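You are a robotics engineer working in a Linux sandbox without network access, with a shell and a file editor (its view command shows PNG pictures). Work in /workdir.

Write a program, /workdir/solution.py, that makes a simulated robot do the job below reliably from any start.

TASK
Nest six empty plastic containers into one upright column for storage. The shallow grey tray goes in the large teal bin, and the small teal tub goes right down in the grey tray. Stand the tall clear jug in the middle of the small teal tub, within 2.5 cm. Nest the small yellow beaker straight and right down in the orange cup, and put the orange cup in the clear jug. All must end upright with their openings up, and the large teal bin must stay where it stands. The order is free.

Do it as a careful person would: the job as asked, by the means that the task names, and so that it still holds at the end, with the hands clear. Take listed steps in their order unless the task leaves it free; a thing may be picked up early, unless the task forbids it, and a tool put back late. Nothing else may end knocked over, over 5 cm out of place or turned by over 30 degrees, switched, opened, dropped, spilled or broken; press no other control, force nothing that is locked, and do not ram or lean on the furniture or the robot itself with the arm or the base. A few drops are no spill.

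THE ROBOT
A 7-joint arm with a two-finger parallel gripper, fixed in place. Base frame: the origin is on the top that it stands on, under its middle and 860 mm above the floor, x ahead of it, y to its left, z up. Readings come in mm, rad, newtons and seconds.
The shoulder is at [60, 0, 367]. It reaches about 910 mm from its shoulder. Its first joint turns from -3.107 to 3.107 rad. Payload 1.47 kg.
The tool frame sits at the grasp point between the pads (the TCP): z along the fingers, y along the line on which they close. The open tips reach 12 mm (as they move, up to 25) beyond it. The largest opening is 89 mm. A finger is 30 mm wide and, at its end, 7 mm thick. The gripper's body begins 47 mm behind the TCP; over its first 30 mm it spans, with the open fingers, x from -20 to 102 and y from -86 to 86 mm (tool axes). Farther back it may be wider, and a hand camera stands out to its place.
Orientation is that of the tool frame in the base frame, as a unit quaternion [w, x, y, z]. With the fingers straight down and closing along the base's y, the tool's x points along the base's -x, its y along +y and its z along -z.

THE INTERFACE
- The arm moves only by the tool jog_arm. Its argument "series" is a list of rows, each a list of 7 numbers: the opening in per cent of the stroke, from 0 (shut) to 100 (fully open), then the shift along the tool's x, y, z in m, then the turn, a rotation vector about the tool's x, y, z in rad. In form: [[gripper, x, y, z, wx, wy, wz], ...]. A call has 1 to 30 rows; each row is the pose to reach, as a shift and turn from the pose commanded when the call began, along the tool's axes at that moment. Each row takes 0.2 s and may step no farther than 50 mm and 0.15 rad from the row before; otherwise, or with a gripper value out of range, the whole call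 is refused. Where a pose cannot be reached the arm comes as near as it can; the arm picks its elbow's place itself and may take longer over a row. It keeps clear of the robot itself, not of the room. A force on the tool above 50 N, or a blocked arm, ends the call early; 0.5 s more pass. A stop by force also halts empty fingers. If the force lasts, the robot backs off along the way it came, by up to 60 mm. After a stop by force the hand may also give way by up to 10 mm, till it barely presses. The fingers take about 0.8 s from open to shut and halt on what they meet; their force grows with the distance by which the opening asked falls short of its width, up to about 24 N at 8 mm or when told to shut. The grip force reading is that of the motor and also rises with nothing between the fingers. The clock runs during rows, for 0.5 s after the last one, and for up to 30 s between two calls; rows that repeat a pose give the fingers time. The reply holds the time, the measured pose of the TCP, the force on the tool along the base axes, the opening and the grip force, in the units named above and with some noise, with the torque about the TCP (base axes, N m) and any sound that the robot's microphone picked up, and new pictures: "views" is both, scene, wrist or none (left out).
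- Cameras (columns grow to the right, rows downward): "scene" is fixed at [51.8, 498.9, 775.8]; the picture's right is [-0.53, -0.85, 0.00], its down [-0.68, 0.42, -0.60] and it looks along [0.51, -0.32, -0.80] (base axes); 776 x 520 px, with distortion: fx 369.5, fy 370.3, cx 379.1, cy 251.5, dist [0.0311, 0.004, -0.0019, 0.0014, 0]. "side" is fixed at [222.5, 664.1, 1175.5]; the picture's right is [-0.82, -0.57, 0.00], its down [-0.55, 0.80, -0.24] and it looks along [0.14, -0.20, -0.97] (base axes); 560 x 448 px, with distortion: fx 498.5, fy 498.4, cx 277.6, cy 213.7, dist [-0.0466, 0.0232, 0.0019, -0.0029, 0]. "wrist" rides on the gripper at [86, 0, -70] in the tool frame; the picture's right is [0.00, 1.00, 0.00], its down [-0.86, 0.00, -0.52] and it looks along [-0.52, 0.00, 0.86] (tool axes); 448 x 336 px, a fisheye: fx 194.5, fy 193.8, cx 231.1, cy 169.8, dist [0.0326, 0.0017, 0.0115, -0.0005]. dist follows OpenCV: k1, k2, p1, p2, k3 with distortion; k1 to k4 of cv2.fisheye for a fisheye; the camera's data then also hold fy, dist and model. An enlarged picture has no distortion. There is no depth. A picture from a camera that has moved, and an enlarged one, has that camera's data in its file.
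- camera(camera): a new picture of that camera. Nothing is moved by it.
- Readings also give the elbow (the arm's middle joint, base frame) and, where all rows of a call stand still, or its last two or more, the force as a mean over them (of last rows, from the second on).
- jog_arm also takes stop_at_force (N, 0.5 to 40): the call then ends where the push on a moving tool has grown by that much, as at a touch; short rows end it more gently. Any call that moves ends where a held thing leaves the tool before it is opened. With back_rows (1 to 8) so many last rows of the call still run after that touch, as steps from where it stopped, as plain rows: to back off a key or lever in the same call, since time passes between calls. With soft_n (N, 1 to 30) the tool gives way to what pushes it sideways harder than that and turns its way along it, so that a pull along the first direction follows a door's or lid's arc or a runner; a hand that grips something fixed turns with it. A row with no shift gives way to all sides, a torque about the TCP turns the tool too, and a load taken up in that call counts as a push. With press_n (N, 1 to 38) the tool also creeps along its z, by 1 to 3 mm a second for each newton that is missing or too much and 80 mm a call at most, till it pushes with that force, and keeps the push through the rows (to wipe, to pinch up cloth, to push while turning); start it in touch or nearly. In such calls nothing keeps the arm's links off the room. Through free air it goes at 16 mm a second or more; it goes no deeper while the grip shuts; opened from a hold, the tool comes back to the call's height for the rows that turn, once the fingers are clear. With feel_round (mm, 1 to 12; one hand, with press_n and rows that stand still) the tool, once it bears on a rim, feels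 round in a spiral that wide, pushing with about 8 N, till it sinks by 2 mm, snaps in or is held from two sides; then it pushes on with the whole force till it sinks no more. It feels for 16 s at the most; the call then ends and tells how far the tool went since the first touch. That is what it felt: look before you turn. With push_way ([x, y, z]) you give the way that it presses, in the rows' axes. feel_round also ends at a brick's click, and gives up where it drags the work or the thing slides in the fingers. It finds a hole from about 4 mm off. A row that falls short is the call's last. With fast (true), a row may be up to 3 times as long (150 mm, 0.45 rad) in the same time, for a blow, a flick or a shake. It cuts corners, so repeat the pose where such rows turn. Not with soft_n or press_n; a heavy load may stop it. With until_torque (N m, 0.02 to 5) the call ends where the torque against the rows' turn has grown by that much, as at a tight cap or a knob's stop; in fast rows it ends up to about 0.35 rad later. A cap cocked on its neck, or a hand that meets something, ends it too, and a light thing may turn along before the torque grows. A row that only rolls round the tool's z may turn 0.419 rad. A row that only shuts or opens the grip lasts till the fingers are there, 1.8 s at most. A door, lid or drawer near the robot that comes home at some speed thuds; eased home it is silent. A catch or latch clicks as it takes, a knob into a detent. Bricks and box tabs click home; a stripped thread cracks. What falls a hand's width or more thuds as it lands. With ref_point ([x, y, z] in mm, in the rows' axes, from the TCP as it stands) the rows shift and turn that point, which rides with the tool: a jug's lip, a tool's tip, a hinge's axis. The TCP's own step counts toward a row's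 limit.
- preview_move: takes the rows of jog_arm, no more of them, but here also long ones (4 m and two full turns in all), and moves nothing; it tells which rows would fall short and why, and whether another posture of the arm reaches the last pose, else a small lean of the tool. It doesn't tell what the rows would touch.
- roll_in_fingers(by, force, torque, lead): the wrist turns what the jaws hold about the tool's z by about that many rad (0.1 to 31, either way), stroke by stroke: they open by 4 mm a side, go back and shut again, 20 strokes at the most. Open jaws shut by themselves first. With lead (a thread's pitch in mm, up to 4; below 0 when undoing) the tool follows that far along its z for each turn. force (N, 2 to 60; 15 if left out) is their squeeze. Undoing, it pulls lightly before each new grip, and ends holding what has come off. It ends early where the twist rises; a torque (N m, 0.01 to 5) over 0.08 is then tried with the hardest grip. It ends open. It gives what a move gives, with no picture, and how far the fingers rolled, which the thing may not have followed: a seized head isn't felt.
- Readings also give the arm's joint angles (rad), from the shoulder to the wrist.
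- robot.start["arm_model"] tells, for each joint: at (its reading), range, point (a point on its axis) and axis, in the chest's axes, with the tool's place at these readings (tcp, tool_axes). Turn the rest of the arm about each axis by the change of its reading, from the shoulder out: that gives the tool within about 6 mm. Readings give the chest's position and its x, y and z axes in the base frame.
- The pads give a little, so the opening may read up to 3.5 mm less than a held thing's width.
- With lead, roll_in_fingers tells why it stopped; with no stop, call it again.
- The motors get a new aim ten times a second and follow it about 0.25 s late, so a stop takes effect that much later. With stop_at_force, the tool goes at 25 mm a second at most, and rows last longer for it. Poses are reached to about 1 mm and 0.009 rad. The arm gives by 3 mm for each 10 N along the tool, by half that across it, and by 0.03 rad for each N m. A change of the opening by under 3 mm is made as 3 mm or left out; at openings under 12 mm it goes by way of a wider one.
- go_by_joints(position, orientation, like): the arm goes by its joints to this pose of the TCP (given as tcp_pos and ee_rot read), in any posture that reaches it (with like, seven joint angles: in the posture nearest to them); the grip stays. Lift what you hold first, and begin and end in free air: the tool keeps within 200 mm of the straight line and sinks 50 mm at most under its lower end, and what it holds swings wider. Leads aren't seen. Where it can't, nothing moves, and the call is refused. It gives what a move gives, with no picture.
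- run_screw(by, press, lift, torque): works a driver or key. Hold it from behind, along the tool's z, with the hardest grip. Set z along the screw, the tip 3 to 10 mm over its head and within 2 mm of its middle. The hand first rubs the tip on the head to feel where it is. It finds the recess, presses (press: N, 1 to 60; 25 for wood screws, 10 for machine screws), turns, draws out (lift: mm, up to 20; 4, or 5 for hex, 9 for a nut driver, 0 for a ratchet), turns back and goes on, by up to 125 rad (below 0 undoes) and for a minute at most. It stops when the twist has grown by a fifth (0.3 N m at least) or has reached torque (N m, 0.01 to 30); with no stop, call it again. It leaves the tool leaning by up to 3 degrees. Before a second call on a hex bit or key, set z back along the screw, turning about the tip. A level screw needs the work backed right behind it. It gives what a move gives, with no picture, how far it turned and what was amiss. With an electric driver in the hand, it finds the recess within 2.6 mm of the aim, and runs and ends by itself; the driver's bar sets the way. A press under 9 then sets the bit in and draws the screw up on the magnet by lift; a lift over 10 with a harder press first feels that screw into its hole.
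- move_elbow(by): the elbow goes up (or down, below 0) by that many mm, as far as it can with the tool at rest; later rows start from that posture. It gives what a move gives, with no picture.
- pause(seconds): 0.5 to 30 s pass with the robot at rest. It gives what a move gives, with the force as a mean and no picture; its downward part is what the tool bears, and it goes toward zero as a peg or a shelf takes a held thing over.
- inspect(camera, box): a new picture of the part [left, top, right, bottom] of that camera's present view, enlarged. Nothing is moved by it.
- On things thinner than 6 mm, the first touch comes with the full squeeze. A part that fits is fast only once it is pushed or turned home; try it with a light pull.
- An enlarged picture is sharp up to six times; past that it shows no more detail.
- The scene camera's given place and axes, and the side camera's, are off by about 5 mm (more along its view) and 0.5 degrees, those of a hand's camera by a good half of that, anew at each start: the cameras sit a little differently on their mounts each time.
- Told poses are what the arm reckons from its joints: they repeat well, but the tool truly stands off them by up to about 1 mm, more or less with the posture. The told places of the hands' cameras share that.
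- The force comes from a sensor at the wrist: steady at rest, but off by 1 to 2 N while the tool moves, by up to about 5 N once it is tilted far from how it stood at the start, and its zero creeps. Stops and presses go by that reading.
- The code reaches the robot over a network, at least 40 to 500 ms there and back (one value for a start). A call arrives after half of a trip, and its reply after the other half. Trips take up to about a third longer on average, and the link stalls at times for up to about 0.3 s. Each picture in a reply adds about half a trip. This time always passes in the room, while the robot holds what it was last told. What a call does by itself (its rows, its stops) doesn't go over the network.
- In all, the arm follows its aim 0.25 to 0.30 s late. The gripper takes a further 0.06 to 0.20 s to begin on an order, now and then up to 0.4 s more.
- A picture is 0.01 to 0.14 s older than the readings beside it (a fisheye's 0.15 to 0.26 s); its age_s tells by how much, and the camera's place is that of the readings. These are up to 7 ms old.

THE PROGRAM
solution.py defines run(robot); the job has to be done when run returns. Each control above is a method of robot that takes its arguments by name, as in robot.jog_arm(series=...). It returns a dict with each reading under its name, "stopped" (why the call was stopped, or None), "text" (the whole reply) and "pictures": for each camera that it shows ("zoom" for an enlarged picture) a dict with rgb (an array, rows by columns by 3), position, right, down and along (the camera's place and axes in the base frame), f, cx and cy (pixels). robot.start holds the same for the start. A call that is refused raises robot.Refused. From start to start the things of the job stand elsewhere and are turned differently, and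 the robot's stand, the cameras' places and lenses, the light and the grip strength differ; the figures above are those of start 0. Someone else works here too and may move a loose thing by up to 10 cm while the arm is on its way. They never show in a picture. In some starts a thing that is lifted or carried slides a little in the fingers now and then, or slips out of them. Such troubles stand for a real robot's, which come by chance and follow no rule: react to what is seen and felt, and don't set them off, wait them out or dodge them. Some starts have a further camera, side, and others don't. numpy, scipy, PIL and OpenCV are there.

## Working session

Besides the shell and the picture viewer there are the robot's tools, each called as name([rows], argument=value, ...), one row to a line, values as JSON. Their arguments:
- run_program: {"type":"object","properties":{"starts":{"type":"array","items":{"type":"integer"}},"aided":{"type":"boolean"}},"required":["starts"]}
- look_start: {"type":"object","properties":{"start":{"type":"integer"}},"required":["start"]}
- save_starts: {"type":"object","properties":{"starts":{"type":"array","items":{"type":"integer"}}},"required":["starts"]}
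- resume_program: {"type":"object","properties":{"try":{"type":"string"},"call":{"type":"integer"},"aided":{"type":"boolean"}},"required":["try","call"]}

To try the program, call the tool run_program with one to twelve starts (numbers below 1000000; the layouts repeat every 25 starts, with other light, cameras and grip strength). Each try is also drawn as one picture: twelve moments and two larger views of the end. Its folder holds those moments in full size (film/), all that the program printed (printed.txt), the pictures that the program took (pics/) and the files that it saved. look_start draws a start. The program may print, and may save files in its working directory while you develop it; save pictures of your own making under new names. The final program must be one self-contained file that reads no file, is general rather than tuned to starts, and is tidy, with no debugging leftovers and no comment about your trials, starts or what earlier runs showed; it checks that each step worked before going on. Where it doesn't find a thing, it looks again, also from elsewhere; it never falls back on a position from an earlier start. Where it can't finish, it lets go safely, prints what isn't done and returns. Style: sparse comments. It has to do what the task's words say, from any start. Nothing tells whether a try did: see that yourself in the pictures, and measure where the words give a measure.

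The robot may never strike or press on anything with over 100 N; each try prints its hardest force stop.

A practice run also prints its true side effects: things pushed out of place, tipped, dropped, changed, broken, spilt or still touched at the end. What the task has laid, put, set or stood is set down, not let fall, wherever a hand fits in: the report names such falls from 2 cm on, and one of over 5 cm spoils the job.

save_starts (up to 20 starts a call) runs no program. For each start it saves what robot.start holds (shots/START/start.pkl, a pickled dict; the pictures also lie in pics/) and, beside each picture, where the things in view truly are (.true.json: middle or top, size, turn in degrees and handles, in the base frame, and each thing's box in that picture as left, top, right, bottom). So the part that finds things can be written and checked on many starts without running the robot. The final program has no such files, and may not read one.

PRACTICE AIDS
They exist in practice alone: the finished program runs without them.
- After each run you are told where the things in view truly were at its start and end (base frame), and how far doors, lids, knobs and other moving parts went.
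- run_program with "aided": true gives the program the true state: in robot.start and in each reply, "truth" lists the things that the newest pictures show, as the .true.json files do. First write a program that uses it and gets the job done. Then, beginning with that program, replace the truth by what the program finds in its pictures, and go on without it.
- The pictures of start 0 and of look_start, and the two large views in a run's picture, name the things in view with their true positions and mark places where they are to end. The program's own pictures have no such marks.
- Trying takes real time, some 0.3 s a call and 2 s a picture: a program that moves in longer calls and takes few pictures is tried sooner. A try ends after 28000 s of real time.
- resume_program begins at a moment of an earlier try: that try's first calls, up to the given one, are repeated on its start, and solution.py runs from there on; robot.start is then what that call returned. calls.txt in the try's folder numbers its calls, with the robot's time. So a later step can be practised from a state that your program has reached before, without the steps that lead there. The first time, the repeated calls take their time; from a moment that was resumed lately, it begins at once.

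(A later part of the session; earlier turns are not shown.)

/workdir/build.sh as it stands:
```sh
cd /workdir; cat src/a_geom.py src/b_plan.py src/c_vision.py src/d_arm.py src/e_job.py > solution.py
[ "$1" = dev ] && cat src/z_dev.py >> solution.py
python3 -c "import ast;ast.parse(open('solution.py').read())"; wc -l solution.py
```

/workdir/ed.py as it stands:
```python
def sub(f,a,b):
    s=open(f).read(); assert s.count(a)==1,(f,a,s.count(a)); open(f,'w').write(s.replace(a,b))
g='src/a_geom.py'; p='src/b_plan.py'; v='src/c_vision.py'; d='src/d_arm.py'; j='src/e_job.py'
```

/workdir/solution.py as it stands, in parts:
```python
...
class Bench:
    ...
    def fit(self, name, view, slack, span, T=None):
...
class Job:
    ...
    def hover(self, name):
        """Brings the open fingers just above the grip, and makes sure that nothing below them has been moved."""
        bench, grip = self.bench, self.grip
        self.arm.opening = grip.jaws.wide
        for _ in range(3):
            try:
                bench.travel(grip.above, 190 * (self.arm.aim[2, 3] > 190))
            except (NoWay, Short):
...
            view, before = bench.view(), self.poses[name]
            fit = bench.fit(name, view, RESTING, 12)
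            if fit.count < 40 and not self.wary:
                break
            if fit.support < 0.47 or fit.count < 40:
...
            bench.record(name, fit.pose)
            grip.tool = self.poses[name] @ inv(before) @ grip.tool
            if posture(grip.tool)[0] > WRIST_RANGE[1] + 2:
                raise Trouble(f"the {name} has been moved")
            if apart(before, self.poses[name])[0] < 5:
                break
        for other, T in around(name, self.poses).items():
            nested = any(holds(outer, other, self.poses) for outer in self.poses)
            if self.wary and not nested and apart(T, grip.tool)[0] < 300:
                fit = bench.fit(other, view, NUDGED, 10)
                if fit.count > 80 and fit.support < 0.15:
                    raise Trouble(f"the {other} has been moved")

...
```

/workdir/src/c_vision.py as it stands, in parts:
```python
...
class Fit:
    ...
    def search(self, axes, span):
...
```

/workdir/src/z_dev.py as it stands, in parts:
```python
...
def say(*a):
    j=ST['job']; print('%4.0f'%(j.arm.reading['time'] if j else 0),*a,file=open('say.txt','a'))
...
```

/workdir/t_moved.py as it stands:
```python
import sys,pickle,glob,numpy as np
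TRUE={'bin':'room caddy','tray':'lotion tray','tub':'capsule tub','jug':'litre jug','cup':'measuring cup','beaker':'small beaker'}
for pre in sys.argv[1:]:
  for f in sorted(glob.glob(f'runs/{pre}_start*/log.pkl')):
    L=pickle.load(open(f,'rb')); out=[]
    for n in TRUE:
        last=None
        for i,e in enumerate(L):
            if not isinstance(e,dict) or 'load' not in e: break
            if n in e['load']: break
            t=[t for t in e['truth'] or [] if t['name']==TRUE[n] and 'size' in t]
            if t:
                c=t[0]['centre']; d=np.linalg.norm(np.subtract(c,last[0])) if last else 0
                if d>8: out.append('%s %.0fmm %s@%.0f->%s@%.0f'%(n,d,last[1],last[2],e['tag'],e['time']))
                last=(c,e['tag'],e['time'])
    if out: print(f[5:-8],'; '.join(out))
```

run_program(starts=[254,94,95,96,97,98,99,100,101,102,103,104], aided=true)

```text
start 254: the program ran to its end; ended at 252 s after 138 calls; force stops 0; side effects: none; picture: runs/030_start254/film.png
truly, at the start (base frame, mm): lotion tray middle [676.0, 566.0, 20.0], turned -121.0 degrees; room caddy middle [416.0, 658.0, 30.0], turned 44.0 degrees; capsule tub middle [515.0, 412.0, 30.0], turned 119.0 degrees; litre jug middle [320.0, 344.0, 75.0], turned 103.0 degrees; small beaker middle [288.0, 165.0, 35.0], turned 72.0 degrees; measuring cup middle [429.0, 267.0, 40.0], turned -131.0 degrees
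truly, at the end (base frame, mm): lotion tray middle [408.0, 652.0, 24.0], turned -136.0 degrees; room caddy middle [416.0, 658.0, 30.0], turned 44.0 degrees; capsule tub middle [409.0, 652.0, 38.0], turned -136.0 degrees; litre jug middle [407.0, 651.0, 87.0], turned 173.0 degrees; small beaker middle [412.0, 657.0, 55.0], turned 165.0 degrees; measuring cup middle [412.0, 657.0, 56.0], turned -38.0 degrees; open wax tin middle [212.0, 537.0, 7.0], turned -135.0 degrees; hand towel middle [211.0, 876.0, 3.0], its own corners [[255.0, 1133.0, 3.0], [-30.0, 824.0, 3.0], [165.0, 628.0, 3.0], [451.0, 938.0, 3.0]], 100% lying open
truly, parts that move: table scale tare button slides from 0 (shut) to 2 (open) mm: -0 at the start, -0 to -0 on the way, -0 at the end

start 94: the program ran to its end; ended at 253 s after 136 calls; force stops 0; side effects: none; picture: runs/030_start94/film.png
truly, at the start (base frame, mm): lotion tray middle [864.0, -58.0, 20.0], turned 112.0 degrees; room caddy middle [700.0, 200.0, 30.0], turned 180.0 degrees; capsule tub middle [637.0, -48.0, 30.0], turned 104.0 degrees; litre jug middle [388.0, 41.0, 75.0], turned -14.0 degrees; small beaker middle [269.0, -34.0, 35.0], turned 171.0 degrees; measuring cup middle [482.0, -90.0, 40.0], turned 138.0 degrees
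truly, at the end (base frame, mm): lotion tray middle [702.0, 200.0, 24.0], turned 180.0 degrees; room caddy middle [700.0, 200.0, 30.0], turned 180.0 degrees; capsule tub middle [704.0, 201.0, 38.0], turned 180.0 degrees; litre jug middle [703.0, 203.0, 87.0], turned -3.0 degrees; small beaker middle [704.0, 195.0, 55.0], turned -165.0 degrees; measuring cup middle [704.0, 195.0, 56.0], turned 158.0 degrees; open wax tin middle [480.0, 230.0, 7.0], turned 180.0 degrees; hand towel middle [719.0, 470.0, 3.0], its own corners [[932.0, 620.0, 3.0], [511.0, 604.0, 3.0], [511.0, 328.0, 3.0], [932.0, 344.0, 3.0]], 100% lying open; table scale tare button middle [385.0, 434.0, 19.0], slid to -0.0 (shut 0.0, open 2.0); face cloth middle [288.0, 227.0, 3.0], its own corners [[381.0, 337.0, 3.0], [184.0, 322.0, 3.0], [198.0, 124.0, 3.0], [395.0, 139.0, 3.0]], 100% lying open
truly, parts that move: table scale tare button slides from 0 (shut) to 2 (open) mm: -0 at the start, -0 to -0 on the way, -0 at the end

start 95: the program ran to its end; ended at 319 s after 138 calls; force stops 0; side effects: none; picture: runs/030_start95/film.png
truly, at the start (base frame, mm): lotion tray middle [896.0, -64.0, 20.0], turned 121.0 degrees; room caddy middle [750.0, 200.0, 30.0], turned 180.0 degrees; capsule tub middle [642.0, -24.0, 30.0], turned -154.0 degrees; litre jug middle [470.0, 60.0, 75.0], turned 180.0 degrees; small beaker middle [251.0, 1.0, 35.0], turned -73.0 degrees; measuring cup middle [449.0, -51.0, 40.0], turned -75.0 degrees
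truly, at the end (base frame, mm): lotion tray middle [738.0, 198.0, 24.0], turned 180.0 degrees; room caddy middle [750.0, 200.0, 30.0], turned 180.0 degrees; capsule tub middle [738.0, 197.0, 38.0], turned 179.0 degrees; litre jug middle [739.0, 196.0, 87.0], turned 164.0 degrees; small beaker middle [735.0, 185.0, 55.0], turned -113.0 degrees; measuring cup middle [735.0, 184.0, 56.0], turned -77.0 degrees; open wax tin middle [530.0, 230.0, 7.0], turned 180.0 degrees; hand towel middle [769.0, 470.0, 3.0], its own corners [[982.0, 620.0, 3.0], [561.0, 604.0, 3.0], [561.0, 328.0, 3.0], [982.0, 344.0, 3.0]], 100% lying open; face cloth middle [338.0, 227.0, 3.0], its own corners [[431.0, 337.0, 3.0], [234.0, 322.0, 3.0], [248.0, 124.0, 3.0], [445.0, 139.0, 3.0]], 100% lying open; table scale tare button middle [435.0, 434.0, 19.0], slid to -0.0 (shut 0.0, open 2.0)
truly, parts that move: table scale tare button slides from 0 (shut) to 2 (open) mm: -0 at the start, -0 to -0 on the way, -0 at the end

start 96: the program ran to its end; ended at 281 s after 143 calls; force stops 0; side effects: none; picture: runs/030_start96/film.png
truly, at the start (base frame, mm): lotion tray middle [624.0, 543.0, 20.0], turned -46.0 degrees; room caddy middle [404.0, 691.0, 30.0], turned -141.0 degrees; capsule tub middle [442.0, 425.0, 30.0], turned 56.0 degrees; litre jug middle [287.0, 318.0, 75.0], turned 159.0 degrees; small beaker middle [243.0, 163.0, 35.0], turned 165.0 degrees; measuring cup middle [395.0, 233.0, 40.0], turned 159.0 degrees
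truly, at the end (base frame, mm): lotion tray middle [392.0, 683.0, 24.0], turned 39.0 degrees; room caddy middle [404.0, 691.0, 30.0], turned -141.0 degrees; capsule tub middle [391.0, 683.0, 38.0], turned -141.0 degrees; litre jug middle [393.0, 682.0, 87.0], turned 141.0 degrees; small beaker middle [400.0, 676.0, 55.0], turned 126.0 degrees; measuring cup middle [399.0, 677.0, 56.0], turned 157.0 degrees; open wax tin middle [177.0, 502.0, 7.0], turned -135.0 degrees; hand towel middle [175.0, 841.0, 3.0], its own corners [[220.0, 1098.0, 3.0], [-66.0, 789.0, 3.0], [129.0, 593.0, 3.0], [415.0, 903.0, 3.0]], 100% lying open
truly, parts that move: table scale tare button slides from 0 (shut) to 2 (open) mm: -0 at the start, -0 to -0 on the way, -0 at the end

start 97: the program ran to its end; ended at 292 s after 140 calls; force stops 0; side effects: none; picture: runs/030_start97/film.png
truly, at the start (base frame, mm): lotion tray middle [567.0, -622.0, 20.0], turned -57.0 degrees; room caddy middle [636.0, -354.0, 30.0], turned 135.0 degrees; capsule tub middle [412.0, -484.0, 30.0], turned -124.0 degrees; litre jug middle [352.0, -280.0, 75.0], turned -34.0 degrees; small beaker middle [148.0, -170.0, 35.0], turned -83.0 degrees; measuring cup middle [213.0, -343.0, 40.0], turned 8.0 degrees
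truly, at the end (base frame, mm): lotion tray middle [635.0, -352.0, 24.0], turned -45.0 degrees; room caddy middle [636.0, -354.0, 30.0], turned 135.0 degrees; capsule tub middle [635.0, -349.0, 38.0], turned -45.0 degrees; litre jug middle [635.0, -347.0, 87.0], turned -19.0 degrees; small beaker middle [629.0, -353.0, 55.0], turned -44.0 degrees; measuring cup middle [629.0, -353.0, 56.0], turned 51.0 degrees; open wax tin middle [502.0, -177.0, 7.0], turned 135.0 degrees; hand towel middle [841.0, -175.0, 3.0], its own corners [[1098.0, -220.0, 3.0], [789.0, 66.0, 3.0], [593.0, -129.0, 3.0], [902.0, -416.0, 3.0]], 100% lying open; table scale tare button middle [579.0, 35.0, 19.0], slid to -0.0 (shut 0.0, open 2.0); face cloth middle [365.0, -43.0, 3.0], its own corners [[508.0, -31.0, 3.0], [358.0, 98.0, 3.0], [228.0, -53.0, 3.0], [378.0, -181.0, 3.0]], 100% lying open
truly, parts that move: table scale tare button slides from 0 (shut) to 2 (open) mm: -0 at the start, -0 to -0 on the way, -0 at the end

start 98: the program ran to its end; ended at 258 s after 136 calls; force stops 0; side effects: none; picture: runs/030_start98/film.png
truly, at the start (base frame, mm): lotion tray middle [806.0, -6.0, 20.0], turned -176.0 degrees; room caddy middle [700.0, 200.0, 30.0], turned 180.0 degrees; capsule tub middle [580.0, -84.0, 30.0], turned 98.0 degrees; litre jug middle [420.0, 60.0, 75.0], turned 180.0 degrees; small beaker middle [240.0, -50.0, 35.0], turned -40.0 degrees; measuring cup middle [442.0, -100.0, 40.0], turned -116.0 degrees
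truly, at the end (base frame, mm): lotion tray middle [701.0, 201.0, 24.0], turned -180.0 degrees; room caddy middle [700.0, 200.0, 30.0], turned 180.0 degrees; capsule tub middle [702.0, 202.0, 38.0], turned -180.0 degrees; litre jug middle [702.0, 205.0, 87.0], turned -166.0 degrees; small beaker middle [698.0, 217.0, 55.0], turned -2.0 degrees; measuring cup middle [698.0, 217.0, 56.0], turned -74.0 degrees; open wax tin middle [480.0, 230.0, 7.0], turned 180.0 degrees; hand towel middle [719.0, 470.0, 3.0], its own corners [[932.0, 620.0, 3.0], [511.0, 604.0, 3.0], [511.0, 328.0, 3.0], [932.0, 344.0, 3.0]], 100% lying open; table scale tare button middle [385.0, 434.0, 19.0], slid to -0.0 (shut 0.0, open 2.0); face cloth middle [288.0, 227.0, 3.0], its own corners [[381.0, 337.0, 3.0], [184.0, 322.0, 3.0], [198.0, 124.0, 3.0], [395.0, 139.0, 3.0]], 100% lying open
truly, parts that move: table scale tare button slides from 0 (shut) to 2 (open) mm: -0 at the start, -0 to -0 on the way, -0 at the end

start 99: the program ran to its end; ended at 298 s after 136 calls; force stops 0; side effects: none; picture: runs/030_start99/film.png
truly, at the start (base frame, mm): lotion tray middle [923.0, -37.0, 20.0], turned 53.0 degrees; room caddy middle [750.0, 200.0, 30.0], turned 180.0 degrees; capsule tub middle [637.0, -75.0, 30.0], turned 83.0 degrees; litre jug middle [470.0, 60.0, 75.0], turned 180.0 degrees; small beaker middle [305.0, -7.0, 35.0], turned 151.0 degrees; measuring cup middle [491.0, -102.0, 40.0], turned -5.0 degrees; face cloth middle [338.0, 227.0, 3.0], its own corners [[431.0, 337.0, 3.0], [234.0, 322.0, 3.0], [248.0, 124.0, 3.0], [445.0, 139.0, 3.0]], 100% lying open; open wax tin middle [530.0, 230.0, 7.0], turned 180.0 degrees
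truly, at the end (base frame, mm): lotion tray middle [737.0, 201.0, 24.0], turned 0.0 degrees; room caddy middle [750.0, 200.0, 30.0], turned 180.0 degrees; capsule tub middle [738.0, 201.0, 38.0], turned 180.0 degrees; litre jug middle [738.0, 198.0, 87.0], turned -180.0 degrees; small beaker middle [735.0, 208.0, 55.0], turned 169.0 degrees; measuring cup middle [735.0, 208.0, 56.0], turned 25.0 degrees; open wax tin middle [530.0, 230.0, 7.0], turned 180.0 degrees; hand towel middle [769.0, 470.0, 3.0], its own corners [[982.0, 620.0, 3.0], [561.0, 604.0, 3.0], [561.0, 328.0, 3.0], [982.0, 344.0, 3.0]], 100% lying open; face cloth middle [338.0, 227.0, 3.0], its own corners [[431.0, 337.0, 3.0], [234.0, 322.0, 3.0], [248.0, 124.0, 3.0], [445.0, 139.0, 3.0]], 100% lying open; table scale tare button middle [435.0, 434.0, 19.0], slid to -0.0 (shut 0.0, open 2.0)
truly, parts that move: table scale tare button slides from 0 (shut) to 2 (open) mm: -0 at the start, -0 to -0 on the way, -0 at the end

start 100: the program ran to its end; ended at 274 s after 137 calls; force stops 0; side effects: none; picture: runs/030_start100/film.png
truly, at the start (base frame, mm): lotion tray middle [652.0, 571.0, 20.0], turned 119.0 degrees; room caddy middle [389.0, 672.0, 30.0], turned -135.0 degrees; capsule tub middle [481.0, 424.0, 30.0], turned -135.0 degrees; litre jug middle [315.0, 339.0, 75.0], turned -121.0 degrees; small beaker middle [240.0, 127.0, 35.0], turned -84.0 degrees; measuring cup middle [384.0, 227.0, 40.0], turned -20.0 degrees; face cloth middle [78.0, 400.0, 3.0], its own corners [[66.0, 543.0, 3.0], [-62.0, 393.0, 3.0], [88.0, 263.0, 3.0], [217.0, 413.0, 3.0]], 100% lying open; table scale tare button middle [1.0, 614.0, 19.0], slid to -0.0 (shut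 0.0, open 2.0); snap stud middle [-124.0, 377.0, 7.0], turned 48.0 degrees; snap stud middle [-147.0, 399.0, 7.0], turned 49.0 degrees; snap stud middle [-144.0, 354.0, 7.0], turned 47.0 degrees; stud tray middle [-156.0, 368.0, 8.0], turned 45.0 degrees; snap stud middle [-165.0, 379.0, 7.0], turned 45.0 degrees; open wax tin middle [212.0, 537.0, 7.0], turned -135.0 degrees; snap stud middle [-163.0, 336.0, 7.0], turned 49.0 degrees; snap stud middle [-187.0, 359.0, 7.0], turned 46.0 degrees
truly, at the end (base frame, mm): lotion tray middle [378.0, 656.0, 24.0], turned 45.0 degrees; room caddy middle [389.0, 672.0, 30.0], turned -135.0 degrees; capsule tub middle [377.0, 656.0, 38.0], turned 45.0 degrees; litre jug middle [376.0, 655.0, 87.0], turned -62.0 degrees; small beaker middle [385.0, 661.0, 55.0], turned -27.0 degrees; measuring cup middle [385.0, 661.0, 56.0], turned 63.0 degrees; open wax tin middle [212.0, 537.0, 7.0], turned -135.0 degrees; face cloth middle [78.0, 400.0, 3.0], its own corners [[66.0, 543.0, 3.0], [-62.0, 393.0, 3.0], [88.0, 263.0, 3.0], [217.0, 413.0, 3.0]], 100% lying open; hand towel middle [211.0, 876.0, 3.0], its own corners [[255.0, 1133.0, 3.0], [-30.0, 824.0, 3.0], [165.0, 628.0, 3.0], [451.0, 938.0, 3.0]], 100% lying open; table scale tare button middle [1.0, 614.0, 19.0], slid to -0.0 (shut 0.0, open 2.0)
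truly, parts that move: table scale tare button slides from 0 (shut) to 2 (open) mm: -0 at the start, -0 to -0 on the way, -0 at the end

start 101: the program ran to its end; ended at 315 s after 168 calls; force stops 0; side effects: none; picture: runs/030_start101/film.png
truly, at the start (base frame, mm): lotion tray middle [879.0, -53.0, 20.0], turned -164.0 degrees; room caddy middle [700.0, 200.0, 30.0], turned 180.0 degrees; capsule tub middle [638.0, -20.0, 30.0], turned 78.0 degrees; litre jug middle [420.0, 60.0, 75.0], turned 180.0 degrees; small beaker middle [267.0, -46.0, 35.0], turned 15.0 degrees; measuring cup middle [440.0, -104.0, 40.0], turned 114.0 degrees
truly, at the end (base frame, mm): lotion tray middle [701.0, 201.0, 24.0], turned 180.0 degrees; room caddy middle [700.0, 200.0, 30.0], turned 180.0 degrees; capsule tub middle [702.0, 201.0, 38.0], turned 0.0 degrees; litre jug middle [702.0, 203.0, 87.0], turned -166.0 degrees; small beaker middle [696.0, 212.0, 55.0], turned 52.0 degrees; measuring cup middle [696.0, 211.0, 56.0], turned 163.0 degrees; open wax tin middle [480.0, 230.0, 7.0], turned 180.0 degrees; hand towel middle [719.0, 470.0, 3.0], its own corners [[932.0, 620.0, 3.0], [511.0, 604.0, 3.0], [511.0, 328.0, 3.0], [932.0, 344.0, 3.0]], 100% lying open; table scale tare button middle [385.0, 434.0, 19.0], slid to -0.0 (shut 0.0, open 2.0); face cloth middle [288.0, 227.0, 3.0], its own corners [[381.0, 337.0, 3.0], [184.0, 322.0, 3.0], [198.0, 124.0, 3.0], [395.0, 139.0, 3.0]], 100% lying open
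truly, parts that move: table scale tare button slides from 0 (shut) to 2 (open) mm: -0 at the start, -0 to -0 on the way, -0 at the end
Trying again: the beaker is not below the fingers.

start 102: the program ran to its end; ended at 287 s after 164 calls; force stops 0; side effects: none; picture: runs/030_start102/film.png
truly, at the start (base frame, mm): lotion tray middle [647.0, 554.0, 20.0], turned -140.0 degrees; room caddy middle [353.0, 636.0, 30.0], turned -135.0 degrees; capsule tub middle [486.0, 400.0, 30.0], turned -144.0 degrees; litre jug middle [257.0, 392.0, 75.0], turned 46.0 degrees; small beaker middle [224.0, 277.0, 35.0], turned 57.0 degrees; measuring cup middle [370.0, 266.0, 40.0], turned 52.0 degrees
truly, at the end (base frame, mm): lotion tray middle [327.0, 625.0, 24.0], turned -135.0 degrees; room caddy middle [353.0, 636.0, 30.0], turned -135.0 degrees; capsule tub middle [327.0, 625.0, 38.0], turned -135.0 degrees; litre jug middle [329.0, 625.0, 87.0], turned 32.0 degrees; small beaker middle [336.0, 617.0, 55.0], turned 6.0 degrees; measuring cup middle [336.0, 617.0, 56.0], turned 76.0 degrees; open wax tin middle [177.0, 502.0, 7.0], turned -135.0 degrees; face cloth middle [43.0, 365.0, 3.0], its own corners [[31.0, 508.0, 3.0], [-98.0, 358.0, 3.0], [52.0, 228.0, 3.0], [181.0, 378.0, 3.0]], 100% lying open; hand towel middle [175.0, 841.0, 3.0], its own corners [[220.0, 1098.0, 3.0], [-66.0, 789.0, 3.0], [129.0, 593.0, 3.0], [415.0, 903.0, 3.0]], 100% lying open; table scale tare button middle [-35.0, 579.0, 19.0], slid to -0.0 (shut 0.0, open 2.0)
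truly, parts that move: table scale tare button slides from 0 (shut) to 2 (open) mm: -0 at the start, -0 to -0 on the way, -0 at the end
Trying again: the tub is not below the fingers.

start 103: the program ran to its end; ended at 348 s after 193 calls; force stops 0; side effects: none; picture: runs/030_start103/film.png
truly, at the start (base frame, mm): lotion tray middle [901.0, -83.0, 20.0], turned 11.0 degrees; room caddy middle [797.0, 201.0, 30.0], turned -176.0 degrees; capsule tub middle [638.0, -14.0, 30.0], turned -1.0 degrees; litre jug middle [429.0, 25.0, 75.0], turned -16.0 degrees; small beaker middle [268.0, -11.0, 35.0], turned 131.0 degrees; measuring cup middle [372.0, -117.0, 40.0], turned 121.0 degrees
truly, at the end (base frame, mm): lotion tray middle [784.0, 200.0, 24.0], turned 4.0 degrees; room caddy middle [797.0, 201.0, 30.0], turned -176.0 degrees; capsule tub middle [784.0, 200.0, 38.0], turned 4.0 degrees; litre jug middle [781.0, 201.0, 87.0], turned 43.0 degrees; small beaker middle [789.0, 193.0, 55.0], turned 147.0 degrees; measuring cup middle [788.0, 193.0, 56.0], turned -156.0 degrees; open wax tin middle [480.0, 230.0, 7.0], turned -180.0 degrees; hand towel middle [719.0, 471.0, 3.0], its own corners [[932.0, 621.0, 3.0], [511.0, 604.0, 3.0], [511.0, 328.0, 3.0], [932.0, 344.0, 3.0]], 100% lying open
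truly, parts that move: table scale tare button slides from 0 (shut) to 2 (open) mm: -0 at the start, -0 to -0 on the way, -0 at the end
Trying again: the beaker is not below the fingers.
Trying again: the bin has been moved.

start 104: the program ran to its end; ended at 261 s after 136 calls; force stops 0; side effects: none; picture: runs/030_start104/film.png
truly, at the start (base frame, mm): lotion tray middle [676.0, 566.0, 20.0], turned -121.0 degrees; room caddy middle [416.0, 658.0, 30.0], turned 44.0 degrees; capsule tub middle [515.0, 412.0, 30.0], turned 119.0 degrees; litre jug middle [320.0, 344.0, 75.0], turned 103.0 degrees; small beaker middle [288.0, 166.0, 35.0], turned 72.0 degrees; measuring cup middle [428.0, 267.0, 40.0], turned -131.0 degrees
truly, at the end (base frame, mm): lotion tray middle [407.0, 651.0, 24.0], turned -136.0 degrees; room caddy middle [416.0, 658.0, 30.0], turned 44.0 degrees; capsule tub middle [407.0, 653.0, 38.0], turned -136.0 degrees; litre jug middle [408.0, 652.0, 87.0], turned 77.0 degrees; small beaker middle [411.0, 644.0, 55.0], turned 36.0 degrees; measuring cup middle [411.0, 643.0, 56.0], turned -143.0 degrees; open wax tin middle [212.0, 537.0, 7.0], turned -135.0 degrees; hand towel middle [211.0, 877.0, 3.0], its own corners [[255.0, 1133.0, 3.0], [-31.0, 824.0, 3.0], [165.0, 628.0, 3.0], [451.0, 938.0, 3.0]], 100% lying open
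truly, parts that move: table scale tare button slides from 0 (shut) to 2 (open) mm: -0 at the start, -0 to -0 on the way, -0 at the end
```

```bash
cd /workdir; python3 t_moved.py 030; grep -B9 -m1 "bin has been moved" runs/030_start103/say.txt | cut -c1-200; grep -h "SHORT" runs/030_*/say.txt | cut -c1-300; echo; grep -h "  fit" runs/030_*/say.txt | awk '{k=$4" "$5; s=substr($6,2)+0; n[k]++; if(!(k in m)||s<m[k])m[k]=s; t[k]+=s} END{for(k in n) printf "%s n%d min %.2f mean %.2f\n",k,n[k],m[k],t[k]/n[k]}' | sort
```

```text
030_start101 beaker 88mm look beaker@56->hover beaker@59
030_start102 tub 62mm look tub@174->hover tub@181
030_start103 beaker 56mm look beaker@52->hover beaker@55
 225   fit #50 shows cup s0.97 n147 [-0.   0.  -0.1  0.  -0.  -0. ] [424.1  15.2  41.6] y0 t0.0  TRUE [425.0, 14.0, 44.0] y144 t0
 225   fit #50 shows cup s0.97 n147 [-0. -0. -0.  0. -0.  0.] [424.1  15.2  41.6] y0 t0.0  TRUE [425.0, 14.0, 44.0] y144 t0
 225   fit #50 shows beaker s0.95 n75 [ 0.   0.   0.1  0.   0.  -0. ] [424.   14.9  38.3] y-15 t0.0  TRUE [425.0, 14.0, 43.0] y87 t0
 225   fit #50 shows beaker s0.95 n75 [0.  0.  0.2 0.  0.  0. ] [424.   14.9  38.4] y-15 t0.0  TRUE [425.0, 14.0, 43.0] y87 t0
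 225   fit #50 shows beaker s0.95 n75 [-0.   0.   0.1  0.   0.  -0. ] [424.   14.9  38.4] y-15 t0.0  TRUE [425.0, 14.0, 43.0] y87 t0
 228   fit #51 look tub s0.99 n390 [ 0.5  0.7  0.5 -0.  -0.  -0. ] [638.1 -12.1  30.7] y-1 t0.0  TRUE [638.0, -14.0, 30.0] y-1 t0
 228 hover tub
 237   fit #52 hover tub s0.64 n325 [-0.1 -0.7 -0.9  0.   0.  -0.2] [638.1 -12.8  29.8] y-1 t0.0  TRUE [638.0, -14.0, 30.0] y-1 t0
 237   fit #52 hover bin s0.15 n109 [-3.8  1.  -0.   0.   0.  -0.7] [793.4 203.9  30.5] y4 t0.0  TRUE [797.0, 201.0, 30.0] y-176 t0
 237   RAISED in hover Trouble('the bin has been moved')

hover beaker n14 min 0.04 mean 0.69
hover bin n1 min 0.15 mean 0.15
hover cup n12 min 0.70 mean 0.83
hover jug n12 min 0.80 mean 0.90
hover tray n12 min 0.55 mean 0.80
hover tub n14 min 0.05 mean 0.70
look beaker n46 min 0.04 mean 0.58
look bin n40 min 0.37 mean 0.88
look cup n88 min 0.84 mean 0.97
look jug n90 min 0.98 mean 0.99
look tray n78 min 0.29 mean 0.86
look tub n73 min 0.02 mean 0.88
shows beaker n222 min 0.70 mean 0.95
shows cup n150 min 0.60 mean 0.97
watch_load beaker n78 min 0.52 mean 0.63
watch_load cup n75 min 0.70 mean 0.83
watch_load jug n87 min 0.43 mean 0.63
watch_load tray n78 min 0.52 mean 0.75
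watch_load tub n78 min 0.31 mean 0.65
watch_target bin n14 min 0.64 mean 0.80
watch_target cup n14 min 0.67 mean 0.82
watch_target jug n13 min 0.97 mean 0.97
watch_target tray n14 min 0.00 mean 0.74
watch_target tub n17 min 0.63 mean 0.80
```

```bash
cd /workdir && grep "watch_target tray s0.[0-4]\|shows cup s0.[0-7]\|watch_load tub s0.[0-3]" runs/030_*/say.txt | cut -c6-200; python3 - <<'EOF'
import glob,re,collections
best=collections.defaultdict(float)
for f in glob.glob('runs/030_*/say.txt'):
    for l in open(f):
        m=re.search(r'fit #(\d+) (\w+) (\w+) s([\d.]+) n(\d+)',l)
        if m: k=(f[5:-8],m[1],m[2],m[3]); best[k]=max(best[k],float(m[4]))
for k,s in sorted(best.items(),key=lambda e:e[1]):
    if k[2] in('look','shows') and s<0.8: print(k,s)
EOF
```

```text
030_start254/say.txt: 195   fit #37 watch_load tub s0.39 n248 [ 0.4  0.2  1.2 -0.4  2.6  0.3] [407.9 652.1 103.2] y-136 t1.3  TRUE [407.0, 652.0, 105.0] y-136 t1
030_start94/say.txt: 199   fit #37 watch_target tray s0.00 n0 [1.1 0.  0.  0.  0.  0. ] [701.8 199.3  24.9] y-180 t0.0  TRUE [702.0, 200.0, 24.0] y180 t0
030_start95/say.txt: 247   fit #37 watch_target tray s0.00 n0 [0. 0. 0. 0. 0. 0.] [737.7 197.8  25.4] y-180 t0.0  TRUE [738.0, 198.0, 24.0] y180 t0
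030_start98/say.txt: 258   fit #45 shows cup s0.60 n116 [ 10.   19.4 -21.2  -0.   -0.    0. ] [701.3 217.2  32.2] y45 t0.0  TRUE [698.0, 217.0, 56.0] y-74 t0
030_start99/say.txt: 235   fit #37 watch_load tub s0.31 n241 [ 0.6  0.4  1.4 -0.8  1.1 -0.3] [737.9 203.1 106.8] y-180 t0.6  TRUE [738.0, 202.0, 108.0] y-180 t1
030_start99/say.txt: 235   fit #37 watch_load tub s0.31 n241 [ 0.6  0.4  1.5 -0.9  1.1 -0.3] [737.9 203.1 106.7] y-180 t0.6  TRUE [738.0, 202.0, 108.0] y-180 t1
030_start99/say.txt: 235   fit #37 watch_load tub s0.31 n241 [ 0.6  0.4  1.5 -0.9  1.1 -0.3] [737.9 203.1 106.7] y-180 t0.6  TRUE [738.0, 202.0, 108.0] y-180 t1
('030_start101', '22', 'look', 'beaker') 0.05
('030_start103', '22', 'look', 'beaker') 0.09
('030_start102', '38', 'look', 'tub') 0.12
```

```bash
cd /workdir && python3 - <<'EOF'
from ed import *
sub(j,"if fit.count > 80 and fit.support < 0.15:","if fit.count > 80 and fit.support < 0.11:")
EOF
sh build.sh; awk 'length>120{print FILENAME": "FNR": "length}' solution.py; python3 -m pyflakes solution.py 2>&1 | head; python3 - <<'EOF'
import ast,re,collections
src=open('/workdir/solution.py').read(); t=ast.parse(src)
names=[n.name for n in ast.walk(t) if isinstance(n,(ast.FunctionDef,ast.ClassDef))]+[x.id for n in t.body if isinstance(n,ast.Assign) for tg in n.targets for x in ast.walk(tg) if isinstance(x,ast.Name)]+[a.asname or a.name for n in t.body if isinstance(n,(ast.Import,ast.ImportFrom)) for a in n.names]
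print('unused:',[n for n in names if len(re.findall(r'\b'+n+r'\b',src))<2])
print(re.findall(r'open\(|pickle|truth|start \d|trial',src))
EOF
sed -n '/^class Job/,$p' solution.py
```

```text
1365 solution.py
python3.13: No module named pyflakes
unused: []
[]
class Job:
    def __init__(self, robot):
        self.arm = Arm(robot)
        self.bench = Bench(robot, self.arm)
        self.poses = self.bench.poses
        self.troubles = (Trouble, robot.Refused)
        self.grip = None
        self.tried = []
        self.wary = True

    def seated(self, name, into):
        if not holds(into, name, self.poses):
            return False
        local = inv(self.poses[into]) @ self.poses[name]
        centred = name != "jug" or np.hypot(*local[:2, 3]) < 15
        return centred and local[2, 3] < FLOOR + 4 and slant(self.poses[name]) < 4 * DEG

    def unfinished(self):
        return [(name, into) for name, into in STEPS if not self.seated(name, into)]

    def rise(self):
        """Goes straight up until the fingers are clear of the containers around them."""
        here = self.arm.aim
        tops = [T[2, 3] + SHAPES[n].height for n, T in self.poses.items()
                if SHAPES[n].outside(apply(inv(T), here[:3, 3])) < 100]
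        height = max(tops, default=0) + 55 - here[2, 3]
        if height > 25:
            self.arm.follow([[shift(z=20) @ here]], 8)
        if height > 0:
            self.arm.move(shift(z=height) @ here)

    def hover(self, name):
        """Brings the open fingers just above the grip, and makes sure that nothing below them has been moved."""
        bench, grip = self.bench, self.grip
        self.arm.opening = grip.jaws.wide
        for _ in range(3):
            try:
                bench.travel(grip.above, 190 * (self.arm.aim[2, 3] > 190))
            except (NoWay, Short):
                raise Trouble(f"the hand does not get to the {name}")
            view, before = bench.view(), self.poses[name]
            fit = bench.fit(name, view, RESTING, 12)
            if fit.count < 40 and not self.wary:
                break
            if fit.support < 0.47 or fit.count < 40:
                raise Trouble(f"the {name} is not below the fingers")
            bench.record(name, fit.pose)
            grip.tool = self.poses[name] @ inv(before) @ grip.tool
            if posture(grip.tool)[0] > WRIST_RANGE[1] + 2:
                raise Trouble(f"the {name} has been moved")
            if apart(before, self.poses[name])[0] < 5:
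                break
        for other, T in around(name, self.poses).items():
            nested = any(holds(outer, other, self.poses) for outer in self.poses)
            if self.wary and not nested and apart(T, grip.tool)[0] < 300:
                fit = bench.fit(other, view, NUDGED, 10)
                if fit.count > 80 and fit.support < 0.11:
                    raise Trouble(f"the {other} has been moved")

    def pick(self, name):
        arm, grip, jaws = self.arm, self.grip, self.grip.jaws
        arm.move(shift(z=jaws.depth + 12) @ grip.tool)
        if arm.feel(grip.tool, 5):
            raise Trouble(f"the hand touched something above the {name}")
        arm.jaws(0)
        if not jaws.least < arm.width < jaws.most:
            arm.jaws(max(jaws.wide, arm.width + 8))
            raise Trouble(f"the fingers did not shut on the {name}")
        taken = inv(grip.hold) @ inv(self.poses[name])
        self.bench.load = {n: taken @ self.poses.pop(n) for n in [name] + self.bench.contents(name)}
        arm.holding = True
        if lying(arm.aim @ self.bench.load[name]):
            arm.move(way_out(arm.aim, self.bench.riding(), self.poses), 12)
        arm.move(shift(z=25) @ arm.aim, 12)

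    def watch_load(self, name, view):
        """Measures how the container sits in the fingers."""
        tool, load = self.arm.pose, self.bench.load
        fits = [Fit(name, tool @ load[name], view, self.poses, tool, PINCHED, span) for span in (4, 10, 25)]
        fit = max(fits, key=lambda fit: fit.support - 0.005 * np.linalg.norm(fit.change))
        if fit.support < 0.22:
            raise Trouble(f"the {name} sits badly in the fingers")
        slid = inv(tool) @ fit.pose @ inv(load[name])
        load.update({n: slid @ P for n, P in load.items()})

    def watch_target(self, into, view):
        """Checks that the container below is still where it was measured."""
        fit = self.bench.fit(into, view, NUDGED, 8)
        if fit.count > 60 and fit.support < 0.3:
            self.arm.move(shift(z=110) @ self.arm.aim)
            if not self.bench.spot(into):
                raise Trouble(f"the {into} has been moved")
        elif fit.count > 60 and fit.support > 0.5 and (SHAPES[into].round or apart(fit.start, fit.pose)[0] > 4):
            self.bench.record(into, fit.pose)

    def watch(self, name, into):
        view = self.bench.view()
        self.watch_load(name, view)
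        self.watch_target(into, view)

    def line_up(self, name, into):
        """Brings the load over its seat and corrects until both agree; returns the tool's pose at the seat."""
        arm, shape = self.arm, SHAPES[name]
        for attempt in range(6):
            hold = inv(self.bench.load[name])
            seat = best_seat(name, into, hold, self.grip.jaws.loose, self.poses, arm.aim)[1]
            if seat is None:
                raise Trouble(f"there is no way to seat the {name}")
            top = max(apply(T, SHAPES[n].surface)[:, 2].max() for n, T in self.poses.items()
                      if n == into or holds(n, into, self.poses))
            above = shift(z=top + 14 - apply(seat, shape.surface)[:, 2].min()) @ seat @ hold
            off, angle = apart(arm.aim, above)
            if attempt and off < 4 and angle < 2 * DEG:
                arm.move(above)
                return seat @ hold
            self.bench.travel(above)
            self.watch(name, into)
        raise Trouble(f"the {name} does not stay in line with the {into}")

    def insert(self, name, into):
        arm = self.arm
        self.watch_load(name, self.bench.view())
        for _ in range(3):
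            goal = self.line_up(name, into)
            above = arm.aim
            if not arm.feel(shift(z=9) @ goal, 5):
                # In the jug the hand would touch first, and its knuckles need room to spread.
                tight = name == "cup"
                if arm.feel(shift(z=-2 if tight else -5) @ goal, 2, 3) and tight:
                    arm.move(shift(z=2) @ arm.aim)
                return
            arm.move(above)
            self.watch(name, into)
        raise Trouble(f"the {name} does not go down into the {into}")

    def set_down(self):
        """Lowers the load until it bears on something."""
        lowest = min(apply(self.arm.aim @ P, SHAPES[n].surface)[:, 2].min() for n, P in self.bench.load.items())
        self.arm.feel(shift(z=-lowest - 10) @ self.arm.aim, 3, 3)

    def release(self):
        """Lets go, and expects the load to stand upright on the floor below it."""
        arm, load = self.arm, self.bench.load
        name, held = next(iter(load.items()))
        x, y, _ = SHAPES[name].middle(arm.pose @ held)
        floors = [T[2, 3] + FLOOR for n, T in self.poses.items() if holds(n, name, {n: T, name: shift(x, y, T[2, 3])})]
        standing = shift(x, y, max(floors, default=0)) @ turn(z=heading(arm.pose @ held))
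        self.poses.update({n: standing @ inv(held) @ P for n, P in load.items()})
        self.bench.load, arm.holding = {}, False
        arm.jaws(max(self.grip.jaws.loose, arm.width + 5))

    def take(self, name, into):
        self.grip = best_grip(name, into, self.poses, self.tried)
        self.tried.append(self.grip.tool)
        self.hover(name)
        self.pick(name)

    def put_on_bench(self, name, places):
        self.take(name, places)
        try:
            self.bench.travel(shift(z=25) @ self.grip.seat @ self.grip.hold)
        except (NoWay, Short):
            raise Trouble(f"the {name} cannot be put down from this grip")
        self.set_down()
        self.release()
        self.rise()
        self.bench.confirm(name)

    def make_room(self, name):
        """Nests the boxes first, and then stands the nearest round container where the tub stood."""
        for step in self.unfinished():
            if not SHAPES[step[0]].round:
                self.nest(*step)
        nearest = min({"jug", "cup"} - {name}, key=lambda n: apart(self.poses[n], self.poses[name])[0])
        self.bench.confirm(nearest)
        self.put_on_bench(nearest, [(self.bench.spare @ turn(z=yaw), 0.0) for yaw in TURNS])
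        self.bench.spare = None

    def stand_up(self, name):
        try:
            self.put_on_bench(name, bench_seats(name, self.poses))
        except NoWay:
            if self.bench.spare is None:
                raise
            self.make_room(name)

    def nest(self, name, into):
        tall_neighbour = ["jug"] * bool(apart(self.poses["jug"], self.poses[name])[0] < 260)
        for part in dict.fromkeys([into, *tall_neighbour, name]):
            self.bench.confirm(part)
            if lying(self.poses[part]):
                self.stand_up(part)
                return
        self.take(name, into)
        self.insert(name, into)
        self.release()
        self.rise()
        if name == "jug":
            self.bench.look(into)
        self.bench.confirm(into if name in SMALL else name)
        if not self.seated(name, into):
            raise Trouble(f"the {name} is not seated in the {into}")

    def recover(self):
        """Puts back what is still held, and gets the hand clear."""
        with suppress(*self.troubles):
            if self.arm.holding:
                self.bench.travel(shift(z=30) @ self.grip.tool)
        with suppress(*self.troubles):
            if self.arm.holding:
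                self.set_down()
        with suppress(*self.troubles):
            if self.bench.load:
                self.release()
            self.rise()

    def run(self):
        look, surveyed, dead_ends = self.bench.survey, False, 0
        for _ in range(30):
            try:
                if look:
                    look()
                look, surveyed = None, True
                if not self.unfinished():
                    return
                self.nest(*self.unfinished()[0])
                self.wary, dead_ends = True, 0
            except self.troubles as trouble:
                self.recover()
                dead_ends += isinstance(trouble, NoWay)
                if dead_ends > 3:
                    raise Lost(trouble)
                print(f"Trying again: {trouble}.")
                look, self.wary = self.bench.review if surveyed else self.bench.survey, False
        raise Lost("too many attempts")


def run(robot):
    job = Job(robot)
    try:
        job.run()
    except Lost as reason:
        print(f"Stopped: {reason}.")
    for name, into in job.unfinished():
        print(f"Not done: the {name} is not seated in the {into}.")
```

```bash
cd /workdir && sh build.sh && wc -l solution.py && python -c "import ast;ast.parse(open('solution.py').read());print('ok')" && grep -n "truth\|open(" solution.py | head
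```

```text
1365 solution.py
1365 solution.py
ok
```

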